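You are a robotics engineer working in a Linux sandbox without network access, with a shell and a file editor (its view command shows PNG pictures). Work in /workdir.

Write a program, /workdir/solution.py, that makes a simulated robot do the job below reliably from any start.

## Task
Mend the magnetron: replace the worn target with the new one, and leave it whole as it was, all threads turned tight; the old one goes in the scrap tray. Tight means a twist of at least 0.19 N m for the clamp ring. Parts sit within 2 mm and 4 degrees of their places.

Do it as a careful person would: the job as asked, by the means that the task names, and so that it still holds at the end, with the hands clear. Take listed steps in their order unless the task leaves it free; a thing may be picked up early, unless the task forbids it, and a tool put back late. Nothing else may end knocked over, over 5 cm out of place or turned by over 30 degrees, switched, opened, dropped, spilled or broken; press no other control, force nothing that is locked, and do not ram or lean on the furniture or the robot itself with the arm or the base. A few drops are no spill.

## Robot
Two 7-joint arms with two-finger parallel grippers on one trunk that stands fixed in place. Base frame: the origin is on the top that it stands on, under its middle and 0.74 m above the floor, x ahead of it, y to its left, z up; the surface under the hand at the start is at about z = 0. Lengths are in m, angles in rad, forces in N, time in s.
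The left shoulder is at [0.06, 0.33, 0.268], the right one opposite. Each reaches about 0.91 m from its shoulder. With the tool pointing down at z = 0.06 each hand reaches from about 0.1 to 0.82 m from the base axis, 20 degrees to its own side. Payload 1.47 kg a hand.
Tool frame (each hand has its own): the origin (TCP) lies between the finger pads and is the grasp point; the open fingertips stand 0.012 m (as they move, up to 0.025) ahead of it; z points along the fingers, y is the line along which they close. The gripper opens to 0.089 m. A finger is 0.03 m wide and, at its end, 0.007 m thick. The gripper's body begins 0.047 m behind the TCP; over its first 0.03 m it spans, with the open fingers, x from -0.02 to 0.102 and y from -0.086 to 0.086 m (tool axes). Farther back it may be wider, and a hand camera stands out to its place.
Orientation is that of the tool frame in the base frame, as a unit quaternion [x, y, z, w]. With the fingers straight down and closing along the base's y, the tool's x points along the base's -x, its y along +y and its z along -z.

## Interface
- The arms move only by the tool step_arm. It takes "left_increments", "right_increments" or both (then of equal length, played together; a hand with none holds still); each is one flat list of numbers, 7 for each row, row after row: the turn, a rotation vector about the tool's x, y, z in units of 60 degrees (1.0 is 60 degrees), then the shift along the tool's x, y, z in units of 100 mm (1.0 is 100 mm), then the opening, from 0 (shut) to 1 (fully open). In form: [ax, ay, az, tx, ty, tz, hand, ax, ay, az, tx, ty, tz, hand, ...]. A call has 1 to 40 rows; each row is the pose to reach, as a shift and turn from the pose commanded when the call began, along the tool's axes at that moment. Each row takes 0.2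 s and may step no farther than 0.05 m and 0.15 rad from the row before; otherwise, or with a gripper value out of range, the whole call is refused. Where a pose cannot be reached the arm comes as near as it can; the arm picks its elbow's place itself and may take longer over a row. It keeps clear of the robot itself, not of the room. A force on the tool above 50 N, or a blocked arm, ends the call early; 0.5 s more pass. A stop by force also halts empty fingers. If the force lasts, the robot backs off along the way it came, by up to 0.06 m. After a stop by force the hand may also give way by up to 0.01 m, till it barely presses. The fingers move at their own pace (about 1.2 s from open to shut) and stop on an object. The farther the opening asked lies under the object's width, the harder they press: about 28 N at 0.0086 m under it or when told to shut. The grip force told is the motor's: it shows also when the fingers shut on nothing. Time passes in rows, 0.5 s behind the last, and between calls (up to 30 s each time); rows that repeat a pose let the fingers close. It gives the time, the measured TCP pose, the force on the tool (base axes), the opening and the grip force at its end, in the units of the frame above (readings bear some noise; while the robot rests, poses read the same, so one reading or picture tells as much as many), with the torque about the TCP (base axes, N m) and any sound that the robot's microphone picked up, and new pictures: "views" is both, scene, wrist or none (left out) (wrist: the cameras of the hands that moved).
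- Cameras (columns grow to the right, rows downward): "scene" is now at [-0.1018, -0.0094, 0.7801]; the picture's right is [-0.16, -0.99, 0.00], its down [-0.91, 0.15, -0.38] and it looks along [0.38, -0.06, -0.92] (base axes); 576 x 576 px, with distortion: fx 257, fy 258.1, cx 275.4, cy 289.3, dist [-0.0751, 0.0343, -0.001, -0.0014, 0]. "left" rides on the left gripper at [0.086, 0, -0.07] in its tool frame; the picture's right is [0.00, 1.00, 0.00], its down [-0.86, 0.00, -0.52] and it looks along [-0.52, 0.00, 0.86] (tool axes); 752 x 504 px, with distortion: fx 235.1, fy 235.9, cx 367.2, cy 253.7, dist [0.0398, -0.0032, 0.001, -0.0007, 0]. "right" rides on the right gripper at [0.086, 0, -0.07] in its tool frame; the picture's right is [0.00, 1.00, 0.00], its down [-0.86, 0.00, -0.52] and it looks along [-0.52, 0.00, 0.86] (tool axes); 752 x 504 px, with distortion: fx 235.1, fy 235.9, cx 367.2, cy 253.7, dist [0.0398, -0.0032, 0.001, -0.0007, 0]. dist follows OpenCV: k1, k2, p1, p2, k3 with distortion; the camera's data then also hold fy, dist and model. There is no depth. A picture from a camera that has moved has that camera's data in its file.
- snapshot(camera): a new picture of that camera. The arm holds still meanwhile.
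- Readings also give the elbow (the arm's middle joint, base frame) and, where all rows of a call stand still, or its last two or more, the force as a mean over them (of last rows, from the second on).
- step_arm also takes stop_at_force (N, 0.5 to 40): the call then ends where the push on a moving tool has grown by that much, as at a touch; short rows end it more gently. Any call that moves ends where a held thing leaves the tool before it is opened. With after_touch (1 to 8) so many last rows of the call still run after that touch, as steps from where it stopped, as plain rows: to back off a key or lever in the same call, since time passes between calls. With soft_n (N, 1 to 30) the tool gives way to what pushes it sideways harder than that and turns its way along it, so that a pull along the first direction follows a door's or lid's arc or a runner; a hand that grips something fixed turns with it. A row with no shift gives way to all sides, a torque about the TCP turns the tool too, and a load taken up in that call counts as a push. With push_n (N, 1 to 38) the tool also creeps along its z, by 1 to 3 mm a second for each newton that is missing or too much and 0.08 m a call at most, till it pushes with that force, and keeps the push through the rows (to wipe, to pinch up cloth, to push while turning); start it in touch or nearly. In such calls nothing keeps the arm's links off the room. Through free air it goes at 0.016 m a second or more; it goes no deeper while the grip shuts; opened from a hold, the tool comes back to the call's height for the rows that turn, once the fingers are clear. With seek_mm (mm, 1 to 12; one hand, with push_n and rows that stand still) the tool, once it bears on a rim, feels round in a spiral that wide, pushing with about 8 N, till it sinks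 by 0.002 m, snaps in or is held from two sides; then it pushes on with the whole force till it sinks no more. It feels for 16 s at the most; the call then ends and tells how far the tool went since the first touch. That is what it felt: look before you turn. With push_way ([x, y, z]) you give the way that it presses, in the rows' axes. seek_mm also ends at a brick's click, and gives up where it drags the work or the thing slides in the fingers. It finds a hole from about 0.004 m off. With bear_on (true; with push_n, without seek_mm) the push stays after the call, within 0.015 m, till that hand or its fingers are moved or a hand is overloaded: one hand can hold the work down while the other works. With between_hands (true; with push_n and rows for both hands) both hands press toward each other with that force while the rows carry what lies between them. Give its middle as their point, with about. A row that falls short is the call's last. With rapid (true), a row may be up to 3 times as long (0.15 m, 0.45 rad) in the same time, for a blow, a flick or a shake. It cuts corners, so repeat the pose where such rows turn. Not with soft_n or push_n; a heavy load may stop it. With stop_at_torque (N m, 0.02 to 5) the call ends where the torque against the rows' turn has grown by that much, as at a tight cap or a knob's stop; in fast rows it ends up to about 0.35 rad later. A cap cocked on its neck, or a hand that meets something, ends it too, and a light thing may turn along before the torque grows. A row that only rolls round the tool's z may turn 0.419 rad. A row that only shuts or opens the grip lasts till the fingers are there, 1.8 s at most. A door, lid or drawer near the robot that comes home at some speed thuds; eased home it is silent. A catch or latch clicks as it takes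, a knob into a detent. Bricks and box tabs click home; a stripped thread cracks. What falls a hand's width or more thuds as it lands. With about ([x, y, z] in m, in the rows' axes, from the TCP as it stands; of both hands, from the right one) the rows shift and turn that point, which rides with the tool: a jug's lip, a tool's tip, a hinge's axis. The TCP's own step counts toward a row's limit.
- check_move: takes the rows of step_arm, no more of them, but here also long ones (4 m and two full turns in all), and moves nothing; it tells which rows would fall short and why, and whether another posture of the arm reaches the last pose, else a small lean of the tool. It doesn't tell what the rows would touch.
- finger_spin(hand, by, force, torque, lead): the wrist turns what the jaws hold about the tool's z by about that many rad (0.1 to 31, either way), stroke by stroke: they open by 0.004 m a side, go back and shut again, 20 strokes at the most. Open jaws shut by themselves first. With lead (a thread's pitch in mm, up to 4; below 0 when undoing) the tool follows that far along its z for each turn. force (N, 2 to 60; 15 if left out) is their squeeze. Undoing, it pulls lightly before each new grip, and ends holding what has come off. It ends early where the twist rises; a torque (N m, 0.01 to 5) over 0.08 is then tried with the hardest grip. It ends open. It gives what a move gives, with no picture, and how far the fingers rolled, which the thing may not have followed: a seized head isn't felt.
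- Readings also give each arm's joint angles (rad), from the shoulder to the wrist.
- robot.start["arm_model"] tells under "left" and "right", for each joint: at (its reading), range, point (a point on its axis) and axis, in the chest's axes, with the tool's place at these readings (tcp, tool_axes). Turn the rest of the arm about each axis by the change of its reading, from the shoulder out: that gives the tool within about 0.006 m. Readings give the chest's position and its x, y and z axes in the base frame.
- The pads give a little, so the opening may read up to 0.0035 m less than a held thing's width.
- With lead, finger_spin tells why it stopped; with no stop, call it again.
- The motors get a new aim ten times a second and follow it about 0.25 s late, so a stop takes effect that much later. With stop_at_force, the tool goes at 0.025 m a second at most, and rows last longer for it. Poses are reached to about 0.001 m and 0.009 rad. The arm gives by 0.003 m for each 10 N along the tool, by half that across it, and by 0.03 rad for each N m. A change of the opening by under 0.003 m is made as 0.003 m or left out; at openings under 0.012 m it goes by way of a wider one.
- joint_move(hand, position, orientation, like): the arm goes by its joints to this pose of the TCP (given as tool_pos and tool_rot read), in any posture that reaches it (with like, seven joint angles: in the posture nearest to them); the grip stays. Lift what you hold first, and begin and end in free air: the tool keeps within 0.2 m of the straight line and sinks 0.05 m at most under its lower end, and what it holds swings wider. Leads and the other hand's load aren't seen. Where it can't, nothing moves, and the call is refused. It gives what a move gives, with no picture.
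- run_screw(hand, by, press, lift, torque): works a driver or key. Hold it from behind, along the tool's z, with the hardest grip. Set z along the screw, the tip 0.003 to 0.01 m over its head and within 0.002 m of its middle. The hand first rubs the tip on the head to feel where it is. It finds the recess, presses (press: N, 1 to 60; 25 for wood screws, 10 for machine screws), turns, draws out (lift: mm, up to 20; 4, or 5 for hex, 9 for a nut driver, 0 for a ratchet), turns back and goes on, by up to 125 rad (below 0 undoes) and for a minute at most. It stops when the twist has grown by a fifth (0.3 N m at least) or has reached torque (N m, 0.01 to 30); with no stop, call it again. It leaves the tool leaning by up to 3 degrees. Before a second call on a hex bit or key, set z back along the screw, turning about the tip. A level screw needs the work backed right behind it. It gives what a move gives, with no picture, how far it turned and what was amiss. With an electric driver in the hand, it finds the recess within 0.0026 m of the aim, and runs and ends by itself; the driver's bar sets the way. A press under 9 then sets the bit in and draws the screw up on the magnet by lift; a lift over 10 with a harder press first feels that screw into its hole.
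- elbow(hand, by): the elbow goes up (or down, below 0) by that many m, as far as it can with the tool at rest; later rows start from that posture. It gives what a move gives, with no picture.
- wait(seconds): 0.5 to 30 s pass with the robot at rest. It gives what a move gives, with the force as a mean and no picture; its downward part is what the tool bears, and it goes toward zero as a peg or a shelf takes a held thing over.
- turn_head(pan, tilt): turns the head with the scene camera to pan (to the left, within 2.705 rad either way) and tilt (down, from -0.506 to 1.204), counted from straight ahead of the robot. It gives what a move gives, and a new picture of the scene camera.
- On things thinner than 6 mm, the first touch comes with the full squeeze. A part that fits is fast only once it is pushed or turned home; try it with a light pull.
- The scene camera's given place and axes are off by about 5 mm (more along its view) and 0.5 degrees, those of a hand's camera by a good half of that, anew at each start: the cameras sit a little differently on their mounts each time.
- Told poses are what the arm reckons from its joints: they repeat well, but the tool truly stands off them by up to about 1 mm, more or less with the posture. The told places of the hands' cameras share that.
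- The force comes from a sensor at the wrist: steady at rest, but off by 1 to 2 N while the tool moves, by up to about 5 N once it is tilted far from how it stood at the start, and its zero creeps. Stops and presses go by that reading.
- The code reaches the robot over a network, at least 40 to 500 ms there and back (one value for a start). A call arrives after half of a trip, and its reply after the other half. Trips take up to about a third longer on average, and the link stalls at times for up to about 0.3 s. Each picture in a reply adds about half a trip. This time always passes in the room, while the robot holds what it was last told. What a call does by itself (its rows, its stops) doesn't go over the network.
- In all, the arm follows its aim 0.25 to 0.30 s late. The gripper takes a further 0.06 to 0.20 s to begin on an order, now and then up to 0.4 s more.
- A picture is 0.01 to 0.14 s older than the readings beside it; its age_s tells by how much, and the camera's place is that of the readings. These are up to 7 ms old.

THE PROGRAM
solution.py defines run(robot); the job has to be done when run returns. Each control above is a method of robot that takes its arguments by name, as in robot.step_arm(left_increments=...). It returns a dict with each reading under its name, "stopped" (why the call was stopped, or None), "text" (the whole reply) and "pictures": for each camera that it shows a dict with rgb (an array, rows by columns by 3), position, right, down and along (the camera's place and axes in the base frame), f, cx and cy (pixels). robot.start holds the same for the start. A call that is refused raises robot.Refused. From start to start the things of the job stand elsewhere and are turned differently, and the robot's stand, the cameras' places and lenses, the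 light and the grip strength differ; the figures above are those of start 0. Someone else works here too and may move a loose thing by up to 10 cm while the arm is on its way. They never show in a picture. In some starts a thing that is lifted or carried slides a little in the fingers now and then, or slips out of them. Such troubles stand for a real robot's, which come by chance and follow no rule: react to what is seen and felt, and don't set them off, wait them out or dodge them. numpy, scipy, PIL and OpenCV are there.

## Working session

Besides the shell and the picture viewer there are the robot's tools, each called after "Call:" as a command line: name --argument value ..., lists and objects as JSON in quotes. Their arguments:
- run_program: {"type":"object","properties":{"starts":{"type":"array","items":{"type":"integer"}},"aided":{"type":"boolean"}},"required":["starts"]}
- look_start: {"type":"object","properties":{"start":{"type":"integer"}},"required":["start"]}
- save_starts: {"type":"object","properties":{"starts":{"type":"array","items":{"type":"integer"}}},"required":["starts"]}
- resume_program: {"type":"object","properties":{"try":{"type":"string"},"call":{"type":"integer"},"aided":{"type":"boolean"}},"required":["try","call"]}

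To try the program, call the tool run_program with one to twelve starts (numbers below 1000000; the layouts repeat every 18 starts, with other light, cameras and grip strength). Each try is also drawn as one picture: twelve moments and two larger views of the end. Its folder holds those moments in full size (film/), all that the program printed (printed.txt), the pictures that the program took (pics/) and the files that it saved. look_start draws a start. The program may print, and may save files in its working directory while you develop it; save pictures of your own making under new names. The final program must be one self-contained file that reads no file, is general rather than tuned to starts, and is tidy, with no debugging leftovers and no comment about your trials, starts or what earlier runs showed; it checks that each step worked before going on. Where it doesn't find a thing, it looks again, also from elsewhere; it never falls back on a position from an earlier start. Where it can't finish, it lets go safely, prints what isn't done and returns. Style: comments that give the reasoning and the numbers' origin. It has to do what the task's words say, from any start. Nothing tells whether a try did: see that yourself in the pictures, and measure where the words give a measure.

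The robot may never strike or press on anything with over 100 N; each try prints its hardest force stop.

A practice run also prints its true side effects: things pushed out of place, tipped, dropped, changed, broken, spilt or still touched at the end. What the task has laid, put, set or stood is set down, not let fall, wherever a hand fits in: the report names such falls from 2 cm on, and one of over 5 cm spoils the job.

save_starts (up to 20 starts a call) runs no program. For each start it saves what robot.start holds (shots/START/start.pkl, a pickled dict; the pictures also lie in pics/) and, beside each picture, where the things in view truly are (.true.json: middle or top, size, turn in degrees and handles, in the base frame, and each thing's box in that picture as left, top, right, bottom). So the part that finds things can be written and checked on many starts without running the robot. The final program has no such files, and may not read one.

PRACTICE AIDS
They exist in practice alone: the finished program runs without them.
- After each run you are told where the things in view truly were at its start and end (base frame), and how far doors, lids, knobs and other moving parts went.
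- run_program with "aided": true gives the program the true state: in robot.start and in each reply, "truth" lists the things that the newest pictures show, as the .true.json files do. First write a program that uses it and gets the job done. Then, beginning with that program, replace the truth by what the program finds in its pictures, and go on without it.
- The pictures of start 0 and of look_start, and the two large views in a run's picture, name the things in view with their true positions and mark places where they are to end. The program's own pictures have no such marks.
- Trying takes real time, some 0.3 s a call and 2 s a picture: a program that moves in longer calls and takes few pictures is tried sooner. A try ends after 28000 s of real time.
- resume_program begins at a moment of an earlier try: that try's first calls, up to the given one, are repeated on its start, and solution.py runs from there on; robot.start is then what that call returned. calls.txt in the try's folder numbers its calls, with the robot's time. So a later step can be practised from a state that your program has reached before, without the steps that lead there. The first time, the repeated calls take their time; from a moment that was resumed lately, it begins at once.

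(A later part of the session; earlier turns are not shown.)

```bash
cd /workdir && cat dev/p0_head.py && cat dev/p3_arm.py && cat dev/ed.py && cat dev/build.py
```

```text
"""Replaces the worn sputter target of a magnetron.

The leaflet on the bench gives the build: a target lies in the cathode's pocket, a clamp ring is
screwed over it, and a ground shield is pushed on till it clicks. So the shield is pulled off, the
ring unscrewed, the targets swapped, and all is put back in reverse.

The arm farther from the magnetron does the fine work, as it has room to turn its wrist there. The
other arm stays turned away and comes out only for places that the first can't reach. The next step
is always chosen from the state of the parts, so one that slips or is moved is searched for, set
upright on the bench and used again.

Lengths are in m, angles in rad, forces in N, all in the base frame.
"""
from collections import Counter, namedtuple
from contextlib import suppress
from dataclasses import dataclass, field, replace
from functools import lru_cache
from itertools import islice

import cv2
import numpy as np
from scipy.optimize import least_squares
from scipy.spatial.transform import Rotation

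UP = np.array([0.0, 0.0, 1.0])
COPPER, BRASS = (7, 39), (31, 62)   # hues in degrees; the tray's red lies at 0
Frame = namedtuple("Frame", "place axes")


class Trouble(Exception):
    """A step didn't work."""


class Short(Trouble):
    """The arm came as near to a pose as it could."""


class Lost(Trouble):
    """The part is not in the fingers, or not where it was thought to be."""

    def __init__(self, part, how):
        super().__init__("the %s %s" % (part.name, how))
        self.part = part


@dataclass(eq=False)
class Part:
    """One of the four round parts."""
    name: str
    radius: float
    hole: float       # radius of the opening in its top; 0 for a disc
    bore: float       # radius of the opening in its underside
    height: float
    tips: float       # how far above its underside the fingertips end when they grip it
    seat: float       # height of its centre on the magnetron
    hues: tuple       # of its top
    sure: float       # score that the part beats in a close view, and other things don't
    grey: bool = False          # all but its top is bare steel
    mounted: bool = True        # it is on the magnetron's axis
    home: bool = False          # it is as the job has to leave it
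    lost: bool = False          # it has to be searched for
    astray: bool = False        # it may lie any way, and has to be set upright on the bench
    remote: bool = False        # it has to be brought to where the arms have more room
    place: np.ndarray = None    # its centre
    axis: np.ndarray = None     # the way its top faces
    misses: list = field(default_factory=list)   # places from which it has gone missing

    def stature(self, axis):
        """Height of its centre over the ground that it rests on with that axis."""
        return self.radius * np.hypot(*axis[:2]) + self.height / 2 * abs(axis[2])

    def floor(self):
        """Height of its lowest point."""
        return self.place[2] - self.stature(self.axis)

    def top(self):
        """Height of its highest point."""
        return self.place[2] + self.stature(self.axis)


def make_parts():
    """Sizes and colours as measured on the parts; radii are taken inside of the bevels, where edges show.

    The pocket is 2 mm deep, so the fingertips stay 3 mm above a target's underside.
    """
    return (Part("shield", 0.029, 0.019, 0.0268, 0.050, 0.020, 0.110, COPPER, 0.5, grey=True, home=True),
            Part("clamp ring", 0.0239, 0.0175, 0.0218, 0.018, 0.003, 0.121, BRASS, 0.3, home=True),
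            Part("worn target", 0.0187, 0.0, 0.0, 0.010, 0.003, 0.123, COPPER, 0.47),
            Part("new target", 0.0187, 0.0, 0.0, 0.010, 0.003, 0.123, COPPER, 0.47, mounted=False))


def unit(vectors):
    return vectors / np.linalg.norm(vectors, axis=-1, keepdims=True)


def turn(vector):
    return cv2.Rodrigues(np.asarray(vector, float))[0]


def heading(angle):
    return np.array([np.cos(angle), np.sin(angle), 0.0])


def bearing(vector):
    return np.arctan2(vector[1], vector[0])


def apart(a, b):
    """Distance as seen from above."""
    return np.linalg.norm(np.asarray(a)[..., :2] - np.asarray(b)[..., :2], axis=-1)


def level(point, z):
    return np.array([point[0], point[1], z])


def squared(axis):
    """The nearest axis of a part that stands on an end or lies on its side."""
    return unit(level(axis, 0.0)) if abs(axis[2]) < 0.7 else np.sign(axis[2]) * UP


def circle(count):
    angles = np.linspace(0, 2 * np.pi, count, endpoint=False)
    return np.c_[np.cos(angles), np.sin(angles), np.zeros(count)]


def spokes(axis, count):
    """Directions all round an axis. They start from a skew line, which no axis follows exactly."""
    first = unit(np.cross([0.6, 0.64, 0.48], axis))
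    return circle(count) @ [first, np.cross(axis, first), axis]


def square(half, step):
    """A level grid of offsets, as rows by columns by 3."""
    ticks = np.arange(-round(half / step), round(half / step) + 1) * step
    x, y = np.meshgrid(ticks, ticks, indexing="ij")
    return np.stack([x, y, 0 * x], -1)


# ---------------------------------------------------------------- moving
# A pose is [x, y, z, yaw, lean]: the TCP, the side on which the hand camera stands, and how far
# the fingers are swung away from that side. Poses are blended number by number.

OPEN = 0.0887     # the widest opening
ROOMY = 0.018     # the fingers open by this much more than a part's width to go round it
TRAVEL = 0.19     # TCP height at which a held shield clears the cathode by 20 mm
HOVER = 0.06      # the hand looks at a spot from this far above its pose there
SLIDE = 0.008     # a part may slide down in the fingers by this much
CAMERA = np.array([0.086, 0.0, -0.07])            # its place in the tool frame
READY = [0.0, -0.5, 0.0, 1.9, 0.0, 1.74, 0.0]     # hand high before its shoulder, wrist mid-range
FOLDING = [-1.1, -0.3, 0.0, 1.9, 0.0, 1.54, 0.0]
FOLDED = [-2.18, 0.2, 0.0, 1.5, 0.0, 1.44, 0.0]   # turned out and back, clear of the other arm

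# How a part sits in the tool frame, its width between the pads, and the lean for setting it down.
Hold = namedtuple("Hold", "part place axis width lean")


def tool_axes(yaw, lean):
    return np.array([heading(yaw), heading(yaw - np.pi / 2), -UP]).T @ turn([0.0, -lean, 0.0])


def raised(pose, by):
    return pose + [0, 0, by, 0, 0]


def pose_for(place, yaw, lean, point):
    """The pose that brings a point of the tool frame to that place."""
    return np.r_[place - tool_axes(yaw, lean) @ point, yaw, lean]


def blend(poses, step):
    """Rows from the first pose through the others, within the limit of 0.15 rad a row."""
    rows = []
    for a, b in zip(poses, poses[1:]):
        count = max(np.linalg.norm((b - a)[:3]) / step, np.linalg.norm((b - a)[3:]) / 0.13, 1)
        rows += list(np.linspace(a, b, int(np.ceil(count)) + 1)[1:])
    return rows


def fingertips(opening):
    """How far the fingertips stand ahead of the TCP, as felt on the bench: they swing as they shut."""
    return np.interp(opening, [0, 0.02, 0.038, 0.049, 0.058, 0.07, OPEN],
                     [0.0252, 0.0258, 0.025, 0.0235, 0.0221, 0.0195, 0.013])


def hold_on(part, axis=UP, yaw=0.0, lean=0.0, after=0.0, shift=0.0):
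    """A good hold on a part with that axis, for a hand that leans differently after picking it up.

    The pads' middle, 12 mm up from their tips, lies on the part's axis, or a shift beside it. The
    ends of a lying part are open, so they are pinched 8 mm under its top instead.
    Leaning fingers dip a corner, 15 mm from their middle. Whenever the part stands on an end,
    that corner stays 1.5 mm above the ground.
    """
    axes = tool_axes(yaw, lean)
    by_ends = abs(axis @ axes[:, 1]) > 0.7
    width, drop = (part.height, part.radius - 0.008) if by_ends else (2 * part.radius, 0.0)
    place = (fingertips(width) - 0.012) * UP + axes.T @ (shift * heading(yaw) - drop * UP)
    if axis[2] or after != lean:
        standing = lean if axis[2] else after
        tips = max(part.tips, 0.0015 + 0.015 * abs(np.sin(standing)))
        place -= tool_axes(0.0, standing).T @ UP * (tips + 0.012 * np.cos(standing) - part.height / 2)
    return Hold(part, place, axes.T @ axis, width, after)


@lru_cache(16)
def hand_shape(opening):
    """Points on the underside of the hand, in the tool frame.

    Seen from below it is a T: the fingers' links stand out along y, the camera along x.
    """
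    tip = fingertips(opening)
    finger = [(0.0, tip), (0.007, tip), (0.015, 0.0), (0.03, -0.02), (0.042, -0.047)]
    points = [(x, side * (opening / 2 + out), z)
              for x in (-0.015, 0.0, 0.015) for side in (-1, 1) for out, z in finger]
    points += [(x, y, -0.047) for x in (-0.02, 0.02) for y in np.linspace(-0.05, 0.05, 5)]
    points += [(x, y, z) for x, z in ((0.045, -0.047), (0.075, -0.047), (0.102, -0.047), (0.115, -0.085))
               for y in (-0.025, 0.0, 0.025)]
    body = [circle(10) * [0.04, 0.055, 0] - 0.077 * UP]
    return np.vstack([points] + body + [0.055 * circle(10) - back * UP for back in (0.12, 0.17, 0.22, 0.27)])


def hand_points(pose, opening, hold=None):
    """Points of the hand at a pose, and of the rims of what it holds."""
    axes = tool_axes(*pose[3:])
    points = [hand_shape(opening) @ axes.T]
    if hold:
        rim = hold.place + hold.part.radius * spokes(hold.axis, 8)
        points += [(rim + end * hold.axis * hold.part.height) @ axes.T - SLIDE * UP for end in (-0.5, 0.5)]
    return pose[:3] + np.vstack(points)


class Arm:
    """One arm. Rows count from the commanded pose, which is not told, so it is kept as the aim."""

    def __init__(self, robot, side):
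        self.robot, self.side = robot, side
        self.model = robot.start["arm_model"][side]
        self.chest = Frame(np.array(robot.start["chest position"]), np.array(robot.start["chest axes"]).T)
        self.base = level(self.chest.place + self.chest.axes @ self.model["point"][0], 0.0)
        self.hold = None    # of the part in the fingers
        self.clicks = 0     # that were heard while this arm moved
        self.limits = []    # places at which it fell short
        self.pose = np.zeros(5)
        self.read(robot.start)
        self.take_aim()
        self.jaws = min(self.opening, OPEN)
        self.camera_axes = self.tool.axes.T @ told_camera(robot.start["pictures"][side]).axes
        self.bias = None    # how far off the camera sees things, in the tool frame

    def read(self, reply):
        self.tool = Frame(np.array(reply[self.side + "_tool_pos"]),
                          Rotation.from_quat(reply[self.side + "_tool_rot"]).as_matrix())
        self.force = np.array(reply[self.side + "_force"])
        self.twist = reply[self.side + "_torque"][2]
        self.opening = reply[self.side + "_opening"]
        self.joints = np.array(reply[self.side + "_joint angles"])
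        self.text, self.pictures = reply["text"], reply.get("pictures")
        self.clicks += "heard: snap" in self.text

    def take_aim(self):
        """Takes the measured pose for the commanded one."""
        axes, self.aim = self.tool.axes, self.tool
        yaw = np.unwrap([self.pose[3], np.arctan2(axes[0, 1], -axes[1, 1])])[1]
        self.pose = np.r_[self.tool.place, yaw, -np.arcsin(axes[2, 0])]

    def command(self, pose):
        self.pose, self.aim = pose, Frame(pose[:3], tool_axes(*pose[3:]))

    def increments(self, poses):
        """The poses as the robot's rows. Where a stop has rolled the tool aside, extra rows undo that."""
        poses = np.array([self.pose, *poses])
        turns = Rotation.from_matrix([self.aim.axes.T @ tool_axes(*pose[3:]) for pose in poses]).as_rotvec()
        # Past half a turn these vectors point the short way round, but the wrist has to go the long way.
        wrapped = turns @ self.aim.axes[2] * (poses[:, 3] - self.pose[3]) < -1
        turns[wrapped] -= 2 * np.pi * unit(turns[wrapped])
        shifts = (poses[:, :3] - self.aim.place) @ self.aim.axes
        rows = np.c_[turns / np.radians(60), shifts / 0.1]
        extra = int(np.ceil((np.linalg.norm(turns[0]) - 0.015) / 0.14))
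        rows = np.vstack([np.linspace(0.0, rows[0], extra + 1)[1:], rows[1:]])
        return {self.side + "_increments": np.c_[rows, np.full(len(rows), self.jaws / OPEN)].ravel().tolist()}

    def reaches(self, poses):
        try:
            text = self.robot.check_move(**self.increments(poses))["text"]
        except self.robot.Refused:
            return False
        log("      check", len(poses), np.round(poses[-1], 3), text[:150].replace("\n", " "))  #DBG
        return "every row is in reach" in text

    def yaws(self, place, first=0.0, step=15):
        """Yaws in steps of so many degrees within the wrist's 3 rad to either side, for work at a place."""
        yaws = first + np.radians(np.arange(-450, 451, step))
        return yaws[np.abs(yaws - bearing(place - self.base)) < 3.0]

    def spans(self, pose):
        """Whether a pose is worth a check for reach.

        The wrist, 0.22 m up the tool, gets 0.72 m from the base; 10 mm of that are kept for
        corrections. The folded elbow keeps it 0.178 m away with the tool at the bench, and 0.14 m
        at the magnetron's height.
        """
        wrist = pose[:3] - 0.22 * tool_axes(*pose[3:])[:, 2]
        return np.interp(wrist[2], [0.255, 0.355], [0.178, 0.14]) < apart(wrist, self.base) < 0.71

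    def strain(self, pose):
        """A small cost for a wrist far from mid-range, and a large one near its ends."""
        outward = bearing(pose[:3] - self.base)
        return 0.1 * abs(pose[3] - 0.6 * outward) + 3 * max(abs(pose[3] - outward) - 2.4, 0)

    def facing(self, place):
        """The READY posture, turned towards a place by the first joint, which counts inwards."""
        inward = -np.sign(self.base[1]) * bearing(place - self.base)
        return [float(np.clip(inward, FOLDING[0], 1.4)), *READY[1:]]

    def move(self, *poses, step=0.04, still=0, **options):
        """Goes through the poses and stays for some rows; tells whether it was stopped."""
        rows = blend([self.pose, *poses], step) + [poses[-1]] * still
        while rows:
            # A call takes 40 rows with the extra ones. Within half a turn, their vectors stay evenly spaced.
            count = sum(np.linalg.norm((row - self.pose)[3:]) < 3.0 for row in rows[:35])
            before, some, rows = self.pose, rows[:count], rows[count:]
            reply = self.robot.step_arm(**self.increments(some), **options)
            self.read(reply)
            stopped = reply["stopped"] or ""
            self.command(some[-1])
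            show(self, reply, options)  #DBG
            if "row's line" in stopped:
                line = np.array(blend([before, *some], 0.0002))
                self.command(line[np.argmin(np.linalg.norm(line[:, :3] - self.tool.place, axis=1))])
            elif stopped or "push_n" in options or "out of reach" in self.text:
                self.take_aim()
            # The pads give by up to 3.5 mm, so a narrower opening means that the part has gone.
            if self.hold and ("held thing" in stopped or self.opening < self.hold.width - 0.005):
                part = self.hold.part
                part.place, self.hold = self.load(), None
                raise Lost(part, "slipped out of the fingers")
            if "out of reach" in self.text:
                self.limits.append(self.tool.place)
                raise Short("the %s arm falls short" % self.side)
            if "held thing" in stopped:
                # Fingertips that have pressed on something count as having held it.
                return self.move(poses[-1], step=step, **options)
            if stopped:
                return True
        return False

    def travel(self, *poses, **options):
        """A move through free air, which also shows how well the aim is known.

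        The tool stops about 0.4 mm off at random, so small misses are believed only in part.
        """
        stopped = self.move(*poses, **options)
        miss = self.tool.place - poses[-1][:3]
        if stopped or np.linalg.norm(miss) > 0.01:
            self.take_aim()
            raise Trouble("the %s arm didn't get to its place" % self.side)
        tilt = Rotation.from_matrix(self.tool.axes @ self.aim.axes.T).as_rotvec()
        self.aim = Frame(self.aim.place + miss * (0.3 if np.linalg.norm(miss) < 0.0015 else 0.8),
                         turn(0.3 * tilt) @ self.aim.axes)
        return np.linalg.norm(miss)

    def settle(self, pose):
        """Travels to the pose, and again while it misses that by over a millimetre."""
        for _ in range(3):
            if self.travel(pose) < 0.001:
                break

    def touch(self, depth, push=2.0):
        """Sinks by that depth at the most, till it bears with that push; tells whether it does.

        A stop by force leaves the tool barely touching. The arm gives 1 mm for about 2.3 N, so
        steps of 0.7 mm build the push up gently.
        """
        free, lowest = self.force[2], raised(self.pose, -depth)
        for _ in range(4):
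            if self.pose[2] > lowest[2]:
                self.move(lowest, step=0.001, stop_at_force=3)
                for _ in range(6):
                    if self.force[2] - free > push:
                        return True
                    self.move(raised(self.pose, -0.0007), still=1)
        return False

    def ease(self):
        """Gives way to a sideways push, at the arm's 3 N a millimetre."""
        for _ in range(3):
            if np.hypot(*self.force[:2]) > 3:
                self.move(self.pose + np.r_[self.force[:2] / 3000, 0, 0, 0], still=1)
                self.take_aim()

    def spread(self, opening):
        self.jaws, self.hold = min(opening, OPEN), None
        self.move(self.pose, still=1)

    def grip(self, hold):
        """Shuts the fingers on a part. The tray's wall, pinched along with it, would add 3 mm."""
        self.jaws = 0.0
        self.move(self.pose, still=2)
        if not -0.004 < self.opening - hold.width < 0.0025:
            raise Lost(hold.part, "doesn't fill the grip as it should")
        self.hold = hold

    def load(self):
        """Where the centre of the held part is."""
        return self.tool.place + self.tool.axes @ self.hold.place

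    def look(self):
        """A picture from the hand, placed by the tool's reading, as that is what the arm steers by."""
        self.move(self.pose, views="wrist")
        place = self.tool.place + self.tool.axes @ (CAMERA if self.bias is None else CAMERA - self.bias)
        _last.update(picture=self.pictures[self.side], tool=tuple(self.tool), camera_axes=self.camera_axes, side=self.side, bias=self.bias)  #DBG
        return View(self.pictures[self.side], Frame(place, self.tool.axes @ self.camera_axes))

    def swing(self, joints):
        """Goes by the joints to a posture; the arm model gives the tool's pose there."""
        turned, shift = np.eye(3), np.zeros(3)
        for angle, at, point, axis in zip(joints, *(self.model[key] for key in ("at", "point", "axis"))):
            pivot, step = turned @ point + shift, turn(turned @ axis * (angle - at))
            turned, shift = step @ turned, step @ (shift - pivot) + pivot
        place = self.chest.place + self.chest.axes @ (turned @ self.model["tcp"] + shift)
        axes = self.chest.axes @ turned @ np.transpose(self.model["tool_axes"])
        reply = self.robot.joint_move(hand=self.side, position=place.tolist(), like=joints,
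                                      orientation=Rotation.from_matrix(axes).as_quat().tolist())
        self.read(reply)
        self.pose = np.zeros(5)
        self.take_aim()
        show(self, reply, {"swing": reply[self.side + "_joint angles"]})  #DBG
        if np.linalg.norm(self.tool.place - place) > 0.02:
            raise Trouble("the %s arm didn't get to its posture" % self.side)
        self.aim = Frame(place, axes)

    def straighten(self):
        """Swings to the READY posture from near its pose.

        A wrist that has turned over can't come back in one go, as the tool has to swing wide for
        that. It does so in steps, out at the side where there is room.
        """
        try:
            self.swing(READY)
        except self.robot.Refused:
            aside = np.r_[max(self.joints[0] + FOLDING[0], -3.0), self.joints[1:]]
            for joints in np.linspace(aside, FOLDING, 6).tolist() + [READY]:
                self.swing(joints)


# ---------------------------------------------------------------- the bench

class Room:
    """What stands on the bench, as a height over each point."""

    def __init__(self, parts):
        self.parts = parts
        self.cathode = None   # its axis, at the height that the main arm's readings give the bench
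        self.rest = None      # middle of the new target's rest
        self.leaflet = None   # frame at the middle of its foot
        self.tray = None      # frame at the middle of its floor
        self.blocked = []     # spots where a part met something unforeseen

    def seat(self, part):
        return self.cathode + part.seat * UP

    def crowns(self, place):
        """Whether a part with that centre is on top of the magnetron."""
        return apart(place, self.cathode) < 0.03 and place[2] > 0.095

    def ground(self, place):
        """Height of the bench, or of the tray's floor."""
        return self.cathode[2] + self.tray.place[2] * self.in_tray(place)

    def in_tray(self, place, margin=0.0):
        """Whether a place lies that far inside of the tray's 94 x 124 mm floor."""
        local = np.abs((place - self.tray.place) @ self.tray.axes)
        return (local[..., 0] < 0.047 - margin) & (local[..., 1] < 0.062 - margin)

    def backdrop(self, points, margin):
        """Height of the leaflet, which rises 265 mm over 150 mm, and of the wall with its pipes."""
        local = (points - self.leaflet.place) @ self.leaflet.axes
        wedge = np.clip(1.75 * (local[..., 0] + margin), 0, 0.275) * (np.abs(local[..., 1]) < 0.21 + margin)
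        return np.where(points[..., 0] + margin > 0.56, 1.0, wedge)

    def tiles(self, z):
        """Points 40 mm apart on a level, over the bench as far as the arms reach."""
        tiles = square(0.88, 0.04).reshape(-1, 3)
        tiles = tiles[(tiles[:, 0] > -0.1) & (self.backdrop(tiles, -0.02) == 0)]
        return tiles + z * UP

    def top(self, points, margin, without=None):
        """Height of whatever stands within the margin of each point, with some room above it."""
        # The magnetron's column, flange, water fittings and foot; the rest's plate and post.
        posts = [(self.cathode, radius, height) for radius, height in
                 ((0.022, 0.124), (0.027, 0.095), (0.056, 0.062), (0.075, 0.04), (0.097, 0.014))]
        posts += [(self.rest, 0.055, 0.008), (self.rest, 0.013, 0.02)]
        posts += [(spot, 0.03, 0.058) for spot in self.blocked]
        posts += [(part.place, part.radius + part.height / 4 * np.hypot(*part.axis[:2]),
                   part.top() + 0.008) for part in self.parts if part.name != without]
        rim = self.in_tray(points, -margin - 0.003) & ~self.in_tray(points, margin)
        heights = [height * (apart(points, middle) < radius + margin) for middle, radius, height in posts]
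        return np.max(heights + [0.028 * rim, self.backdrop(points, margin)], axis=0)

    def sunk(self, hands, margin, without=None):
        """For each set of points, how far it must rise to keep that margin from everything."""
        hands = np.asarray(hands)
        return (self.top(hands, margin, without) - hands[..., 2]).max(-1)

    def hidden(self, place, pose, without):
        """The share of the hand camera's line of sight to a place that runs through other things."""
        line = np.linspace(place, pose[:3] + tool_axes(*pose[3:]) @ CAMERA, 12)
        return np.mean(self.top(line, 0.012, without) > line[:, 2])

    def way(self, start, goal, bow, opening, hold):
        """Waypoints on the lowest arch over what stands between, so that nothing can fall far.

        Its middle bows out to x = bow, which takes it round the mast and the arms' bases.
        """
        middle = np.maximum((start + goal) / 2, [bow, *[-np.inf] * 4])
        half = blend([start, middle], 0.01)
        poses = np.array([start, *half, *blend([middle, goal], 0.01)])
        hands = [hand_points(pose, opening, hold) for pose in poses]
        need = poses[:, 2] + np.maximum(self.sunk(hands, 0.012, hold and hold.part.name), 0)
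        corners = [0]
        while corners[-1] < len(poses) - 1:
            slopes = (need[corners[-1] + 1:] - need[corners[-1]]) / np.arange(1, len(poses) - corners[-1])
            corners.append(corners[-1] + 1 + np.flatnonzero(slopes > slopes.max() - 1e-6)[-1])
        poses[:, 2] = np.interp(np.arange(len(poses)), corners, need[corners])
        # The arm rounds corners, so a rise at the start gets a row to end in.
        rise = [poses[0]] * 2 if poses[0, 2] > start[2] else []
        return rise + list(poses[sorted({*corners[1:], len(half)})]) + [goal] * int(poses[-1, 2] > goal[2])

    def free_spots(self, part, arms, near):
        """Spots on the bare bench for a part, roomy ones near the given place first.

        They lie between the arms' bases, as the bench may end just beyond these. Each of the arms
        works upright at ease 0.26 to 0.62 m from its base, and can lean as well beyond 0.34 m.
        """
        spots = (square(0.3, 0.02) + [0.3, 0.0, 0.0]).reshape(-1, 3)
        spots = spots[(spots[:, 0] > 0.21) & (spots[:, 0] < 0.41)]
        radii = np.array([apart(spots, arm.base) for arm in arms])
        margins = part.radius + np.array([0.015, 0.03, 0.045, 0.06, 0.075])
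        space = np.sum([self.top(spots, margin, part.name) == 0 for margin in margins], axis=0)
        good = (space > 0) & (radii.min(0) > 0.26) & (radii.max(0) < 0.62)
        costs = apart(spots, near) - 0.08 * space + 2 * np.maximum(0.34 - radii.min(0), 0)
        chosen = []
        for spot in spots[good][np.argsort(costs[good])]:
            if len(chosen) < 4 and all(apart(spot, other) > 0.05 for other in chosen):
                chosen.append(spot)
        return chosen


def sub(f,a,b,n=1):
    s=open(f).read(); assert a in s,(f,a); open(f,'w').write(s.replace(a,b) if n==0 else s.replace(a,b,n))
def block(f,start,end,new):
    s=open(f).read(); a=s.index(start); b=s.index(end,a+1) if end else len(s); open(f,'w').write(s[:a]+new+s[b:])
p0,p1,p2,p3,p4=['/workdir/dev/%s.py'%n for n in ('p0_head','p1_view','p2_find','p3_arm','p4_job')]
import sys
parts=[open('/workdir/dev/%s.py'%n).read() for n in ('p0_head','p1_view','p2_find','p3_arm','p4_job')]
if len(sys.argv)>1 and sys.argv[1]=='final':
    s=''.join(l for l in ''.join(parts).splitlines(True) if not l.rstrip().endswith('#DBG'))
else:
    dbg=open('/workdir/dev/dbg.py').read()
    if len(sys.argv)>1: dbg=dbg.replace('FAULTS = 0','FAULTS = '+sys.argv[1])
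    s=parts[0]+dbg+''.join(parts[1:])
compile(s,'solution.py','exec')
open('/workdir/solution.py','w').write(s)
```

```bash
cd /workdir && sed -n 272,526p dev/p4_job.py
```

```text
            self.arm.swing(FOLDING)
            self.arm.swing(FOLDED)
            self.arm = None

    def use(self, arm, place):
        """Has that arm out, in a fresh posture that faces the place.

        What an arm reaches depends on the posture that it starts from. Steered round by its tool
        alone, it would also twist at the shoulder and lean its elbow towards the mast.
        """
        posture = arm.facing(place)
        if self.arm is not arm:
            self.stow()
            arm.swing(FOLDING)
            self.arm = arm
            arm.swing(READY)
        elif not np.allclose(arm.joints[1:], READY[1:], atol=0.1):
            self.withdraw()
        if abs(arm.joints[0] - posture[0]) > 0.1:
            arm.swing(posture)

    def withdraw(self):
        """Brings the hand up before its shoulder. That also sets right an elbow that has drifted."""
        arm = self.arm
        way = self.route([arm.pose], np.r_[arm.base + [0.3, 0.0, 0.42], 0.0, 0.0], arm.opening, arm.hold)
        with suppress(Short):
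            arm.move(*way or [raised(arm.pose, 0.12), np.r_[0.3, arm.pose[1], 0.36, arm.pose[3:]]])
        arm.straighten()

    def route(self, before, goal, opening, hold, *beyond):
        """The first way from the last of some poses to the goal that the arm can follow; or None."""
        straight = (before[-1][0] + goal[0]) / 2
        for bow in [straight] + [x for x in (0.26, 0.32) if x > straight + 0.01]:
            way = self.room.way(before[-1], goal, bow, opening, hold)
            if self.arm.reaches([*before[1:], *way, *beyond]):
                return way
        return None

    def approach(self, before, low, opening, hold):
        """A way to over a pose. The reach is checked 10 mm deeper, so that the pose isn't at the limit."""
        descent = [raised(low, height) for height in (0.02, 0.0, -0.01)]
        return self.route(before, raised(low, HOVER), opening, hold, *descent)

    def rank(self, options, scrape):
        """The best few options. Each pays for the room that its hand lacks.

        The heights of things are overstated, so the hand may be allowed to scrape them by so much.
        """
        options = [option for option in options if option.arm.spans(option.pose)]
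        if not options:
            return []
        hands = [hand_points(option.pose, option.hold.width + ROOMY) for option in options]
        name = options[0].hold.part.name
        sunk = np.array([self.room.sunk(hands, margin, name) for margin in (0.003, 0.012, 0.025)])
        costs = [3.0, 1.0, 0.5] @ (sunk > 0.001) + 200 * np.maximum(sunk[0], 0)
        costs += [option.cost + option.arm.strain(option.pose) for option in options]
        return distinct(options[k]._replace(cost=costs[k]) for k in np.flatnonzero(sunk[0] < scrape + 0.001))

    def pickups(self, arm, part, lean, after):
        """Options for gripping a part where it lies. One that has fallen may lie against anything."""
        axis = squared(part.axis)
        place, options = level(part.place, part.floor() + part.stature(axis)), []
        for yaw in arm.yaws(place) if axis[2] else arm.yaws(place, bearing(axis), 90):
            for shift in (0.0, 0.007, -0.007) if part.astray and after == lean else (0.0,):
                hold = hold_on(part, axis, yaw, lean, after, shift)
                pose = pose_for(place, yaw, lean, hold.place)
                # Best is an upright hand that is out already, or one that tips a toppled part up.
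                cost = 100 * abs(shift) + 0.7 * (arm is not self.arm)
                cost += (4 * abs(lean) + 3 * (axis[2] < 1)) * (after == lean)
                cost += 3 * sum(apart(pose, other) < 0.03 and abs(np.sin(yaw - other[3])) < 0.35
                                for arms, other in self.grips if arm in arms)
                cost += 2 * sum(apart(pose, limit) < 0.03 for limit in arm.limits)
                if part.astray and self.glance:
                    # The fingers should come down on bare bench, not astride the tray's wall, and
                    # at a propped part's level sides.
                    tips = hand_points(pose, hold.width + ROOMY)
                    tips = tips[np.argsort(tips[:, 2])[:12]] * [1, 1, 0] + part.floor() * UP
                    cost += 3 * (1 - self.glance.share(self.glance.bench, tips))
                    cost += 10 * np.mean(self.room.in_tray(tips) != self.room.in_tray(place))
                    cost += 6 * abs(axis[2] * part.axis @ heading(yaw + np.pi / 2))
                    cost += 5 * self.room.hidden(place, raised(pose, 0.04), part.name)
                if after == lean or (tool_axes(yaw, after) @ hold.axis)[2] > axis[2] + 0.9:
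                    options.append(Option(cost, arm, pose, hold))
        return self.rank(options, 0.012 * part.astray)

    def setdowns(self, arm, hold, spots):
        """Poses for setting a part down. One left lying needs room for the hand that will stand it up."""
        options = []
        for number, spot in enumerate(spots):
            for yaw in arm.yaws(spot):
                axis, cost = squared(tool_axes(yaw, hold.lean) @ hold.axis), 0.3 * number
                then = replace(hold.part, place=spot + hold.part.stature(axis) * UP, axis=axis, astray=False)
                if axis[2] == 0:
                    turns = [option for pair in TURNS for option in self.pickups(arm, then, *pair)]
                    cost += min([10] + [option.cost for option in turns])
                # After a deep grip the fingertips meet the ground before the part does.
                pose = pose_for(then.place, yaw, hold.lean, hold.place)
                early = np.clip(spot[2] + 0.001 - hand_points(pose, hold.width)[:, 2].min(), 0.0, 0.015)
                options.append(Option(cost, arm, raised(pose, early), hold))
        return [option.pose for option in self.rank(options, 0.0)]

    def take(self, part, arms, leans, goals):
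        """Picks the part up, if one of the arms gets to it and on to one of the poses goals(arm, hold)."""
        options = [option for arm in arms for pair in leans for option in self.pickups(arm, part, *pair)]
        options.sort(key=lambda option: option.cost)
        plans = ((option, goals(option.arm, option.hold)) for option in options)
        for (_, arm, low, hold), poses in islice(filter(lambda plan: plan[1], plans), 12):
            self.use(arm, part.place)
            arm.spread(hold.width + ROOMY)
            way = self.approach([arm.pose], low, arm.jaws, None)
            log("   plan", arm.side, "cost %.1f" % _, mm(low[:3]), np.degrees([low[3], low[4], hold.lean]).round(), "width", hold.width, bool(way))  #DBG
            if way and any(self.approach([arm.pose, *way, raised(low, 0.016)], pose, hold.width, hold)
                           for pose in poses):
                arm.travel(*way)
                self.pick(low, hold)
                return True
            self.grips.append(([arm], low))
        return False

    def fetch(self, part, arms, leans, goals):
        """Takes a part. Where no hand gets to both it and its goal, it has to go by way of the bench."""
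        with suppress(Short):
            if self.take(part, arms, leans, goals):
                return
        part.remote = True
        raise Trouble("the %s is out of reach" % part.name)

    def pick(self, low, hold):
        """Takes a part up from above. A loose one may be moved, so it is looked at down to the last."""
        arm, part = self.arm, hold.part
        self.grips.append((self.arms, low))
        for slack in (0.02, 0.008):
            foot, axis = level(part.place, part.floor()), part.axis
            if not part.mounted:
                self.sight(part)
            shift = level(part.place, part.floor()) - foot
            turned = abs(squared(part.axis) @ squared(axis)) < 0.94 or (part.hole and part.axis @ axis < 0)
            if turned or np.linalg.norm(shift) > slack:
                raise Trouble("the %s has been moved" % part.name)
            low = low + np.r_[shift, 0.0, 0.0]
            depth = part.top() - hand_points(low, arm.jaws)[:, 2].min()
            arm.travel(raised(low, depth + 0.008), stop_at_force=6)
        # Fingertips that meet the ground early will do, if they are 3 mm down the part's side.
        if arm.move(low, step=0.004, stop_at_force=5):
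            if arm.pose[2] - low[2] > depth - 0.003:
                raise Lost(part, "can't be got at")
            arm.move(raised(arm.pose, 0.0005), still=1)
        arm.grip(hold._replace(place=arm.tool.axes.T @ (part.place - arm.tool.place) * [1, 0, 1]))
        self.lift()

    def lift(self):
        """Draws the gripped part 16 mm up: out of its seat, but not so high that a slip would matter."""
        arm, part = self.arm, self.arm.hold.part
        arm.move(raised(arm.pose, 0.016), step=0.003)
        part.mounted = part.home = part.remote = False

    def hover(self, spots):
        """Carries the held part over the best of the spots; gives the pose for setting it down there."""
        arm = self.arm
        for _ in range(2):
            for low in self.setdowns(arm, arm.hold, spots):
                way = self.approach([arm.pose], low, arm.hold.width, arm.hold)
                if way:
                    arm.travel(*way)
                    return low
            self.withdraw()
        raise Trouble("no place to set a part down is in reach")

    def put(self, spots):
        """Sets the held part down at one of the spots, and looks whether it stays."""
        arm, hold, part = self.arm, self.arm.hold, self.arm.hold.part
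        low = self.hover(spots)
        try:
            # The part may hang up to 20 mm off its nominal hold; a touch beyond that is something else.
            landed = not arm.move(raised(low, 0.02), step=0.005, stop_at_force=4) and arm.touch(0.04, 1.0)
        except Short:
            landed = False
        if not landed:
            self.room.blocked.append(low[:3])
            raise Trouble("the %s can't be set down there" % part.name)
        part.axis = squared(arm.tool.axes @ hold.axis)
        part.place = level(arm.load(), self.room.ground(arm.load()) + part.stature(part.axis))
        arm.spread(hold.width + ROOMY)
        arm.travel(raised(low, HOVER), step=0.015)
        self.sight(part)

    def parking(self, arm, part):
        """Free spots for a part. The worn target may be needed by either arm, the others by the main one."""
        return self.room.free_spots(part, self.arms if part is self.worn else [arm, self.main], part.place)

    def set_aside(self):
        self.put(self.parking(self.arm, self.arm.hold.part))

    def tidy(self, part):
        """Moves a part to a free spot, tipping it towards upright where the hand has room for that."""
        def goals(arm, hold):
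            return self.setdowns(arm, hold, self.parking(arm, part))

        if not self.take(part, self.arms, LEANS if squared(part.axis)[2] == 1 else LEANS + TURNS, goals):
            raise Lost(part, "is out of both arms' reach")
        self.set_aside()
        self.grips.pop()   # that grip has worked, and the next quarter turn may need it again
        if part.axis[2] > 0.98:
            part.axis, part.astray = UP, False

    # ------------------------------------------------------------ work at the magnetron

    def at_seat(self, part, yaw=None):
        """The pose for gripping a part on the magnetron."""
        return pose_for(self.room.seat(part), self.yaws[1] if yaw is None else yaw, 0.0, hold_on(part).place)

    def go_over(self, pose):
        """Comes over the magnetron: with a part by the low, direct way, or else from a fresh posture."""
        arm, goal = self.main, raised(pose, TRAVEL - pose[2])
        way = arm.hold and self.route([arm.pose], goal, arm.opening, arm.hold)
        if not way:
            self.use(arm, pose[:3])
            way = self.route([arm.pose], goal, arm.opening, arm.hold)
        if not way:
            raise Trouble("the %s arm finds no way to the magnetron" % arm.side)
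        arm.travel(*way)

    def feel_shield(self):
        """Sets the fingertips on the shield's 10 mm wide top; gives its height over its seat."""
        arm, opening = self.main, 0.041
        top = self.room.seat(self.shield) + self.shield.height / 2 * UP
        pose = pose_for(top, self.yaws[1], 0.0, fingertips(opening) * UP)
        arm.travel(raised(pose, 0.025))
        arm.spread(opening)
        arm.settle(raised(pose, 0.012))
        if not arm.touch(0.018):
            raise Lost(self.shield, "is not on the magnetron")
        return arm.tool.place[2] - pose[2]

    def find_stroke(self):
        """Comes over the magnetron and finds the yaws for work there.

        They keep within the wrist's own range, as beyond it the elbow would have to swing.
        """
        arm, shield = self.main, self.shield
        # At this yaw the camera and the open fingers are farthest from the other arm's base.
        best = np.sign(arm.base[1]) * np.pi / 4
        self.go_over(self.at_seat(shield, best))
        free = [yaw for yaw in arm.yaws(self.room.cathode, best, 10)
                if abs(yaw - best) < 1.25 and arm.reaches([self.at_seat(shield, yaw)])]
        if len(free) < 6:
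            raise Trouble("the wrist has no room to turn at the magnetron")
        # 5 degrees at either end are left to spare.
        self.yaws = np.linspace(free[0] + np.radians(5), free[-1] - np.radians(5), 3)

    def strokes(self):
        """The turns made before each stroke: up to twice the thread's 3, in case the fingers slip."""
        return np.arange(0, 6, np.ptp(self.yaws) / (2 * np.pi))

    def find_axis(self):
```

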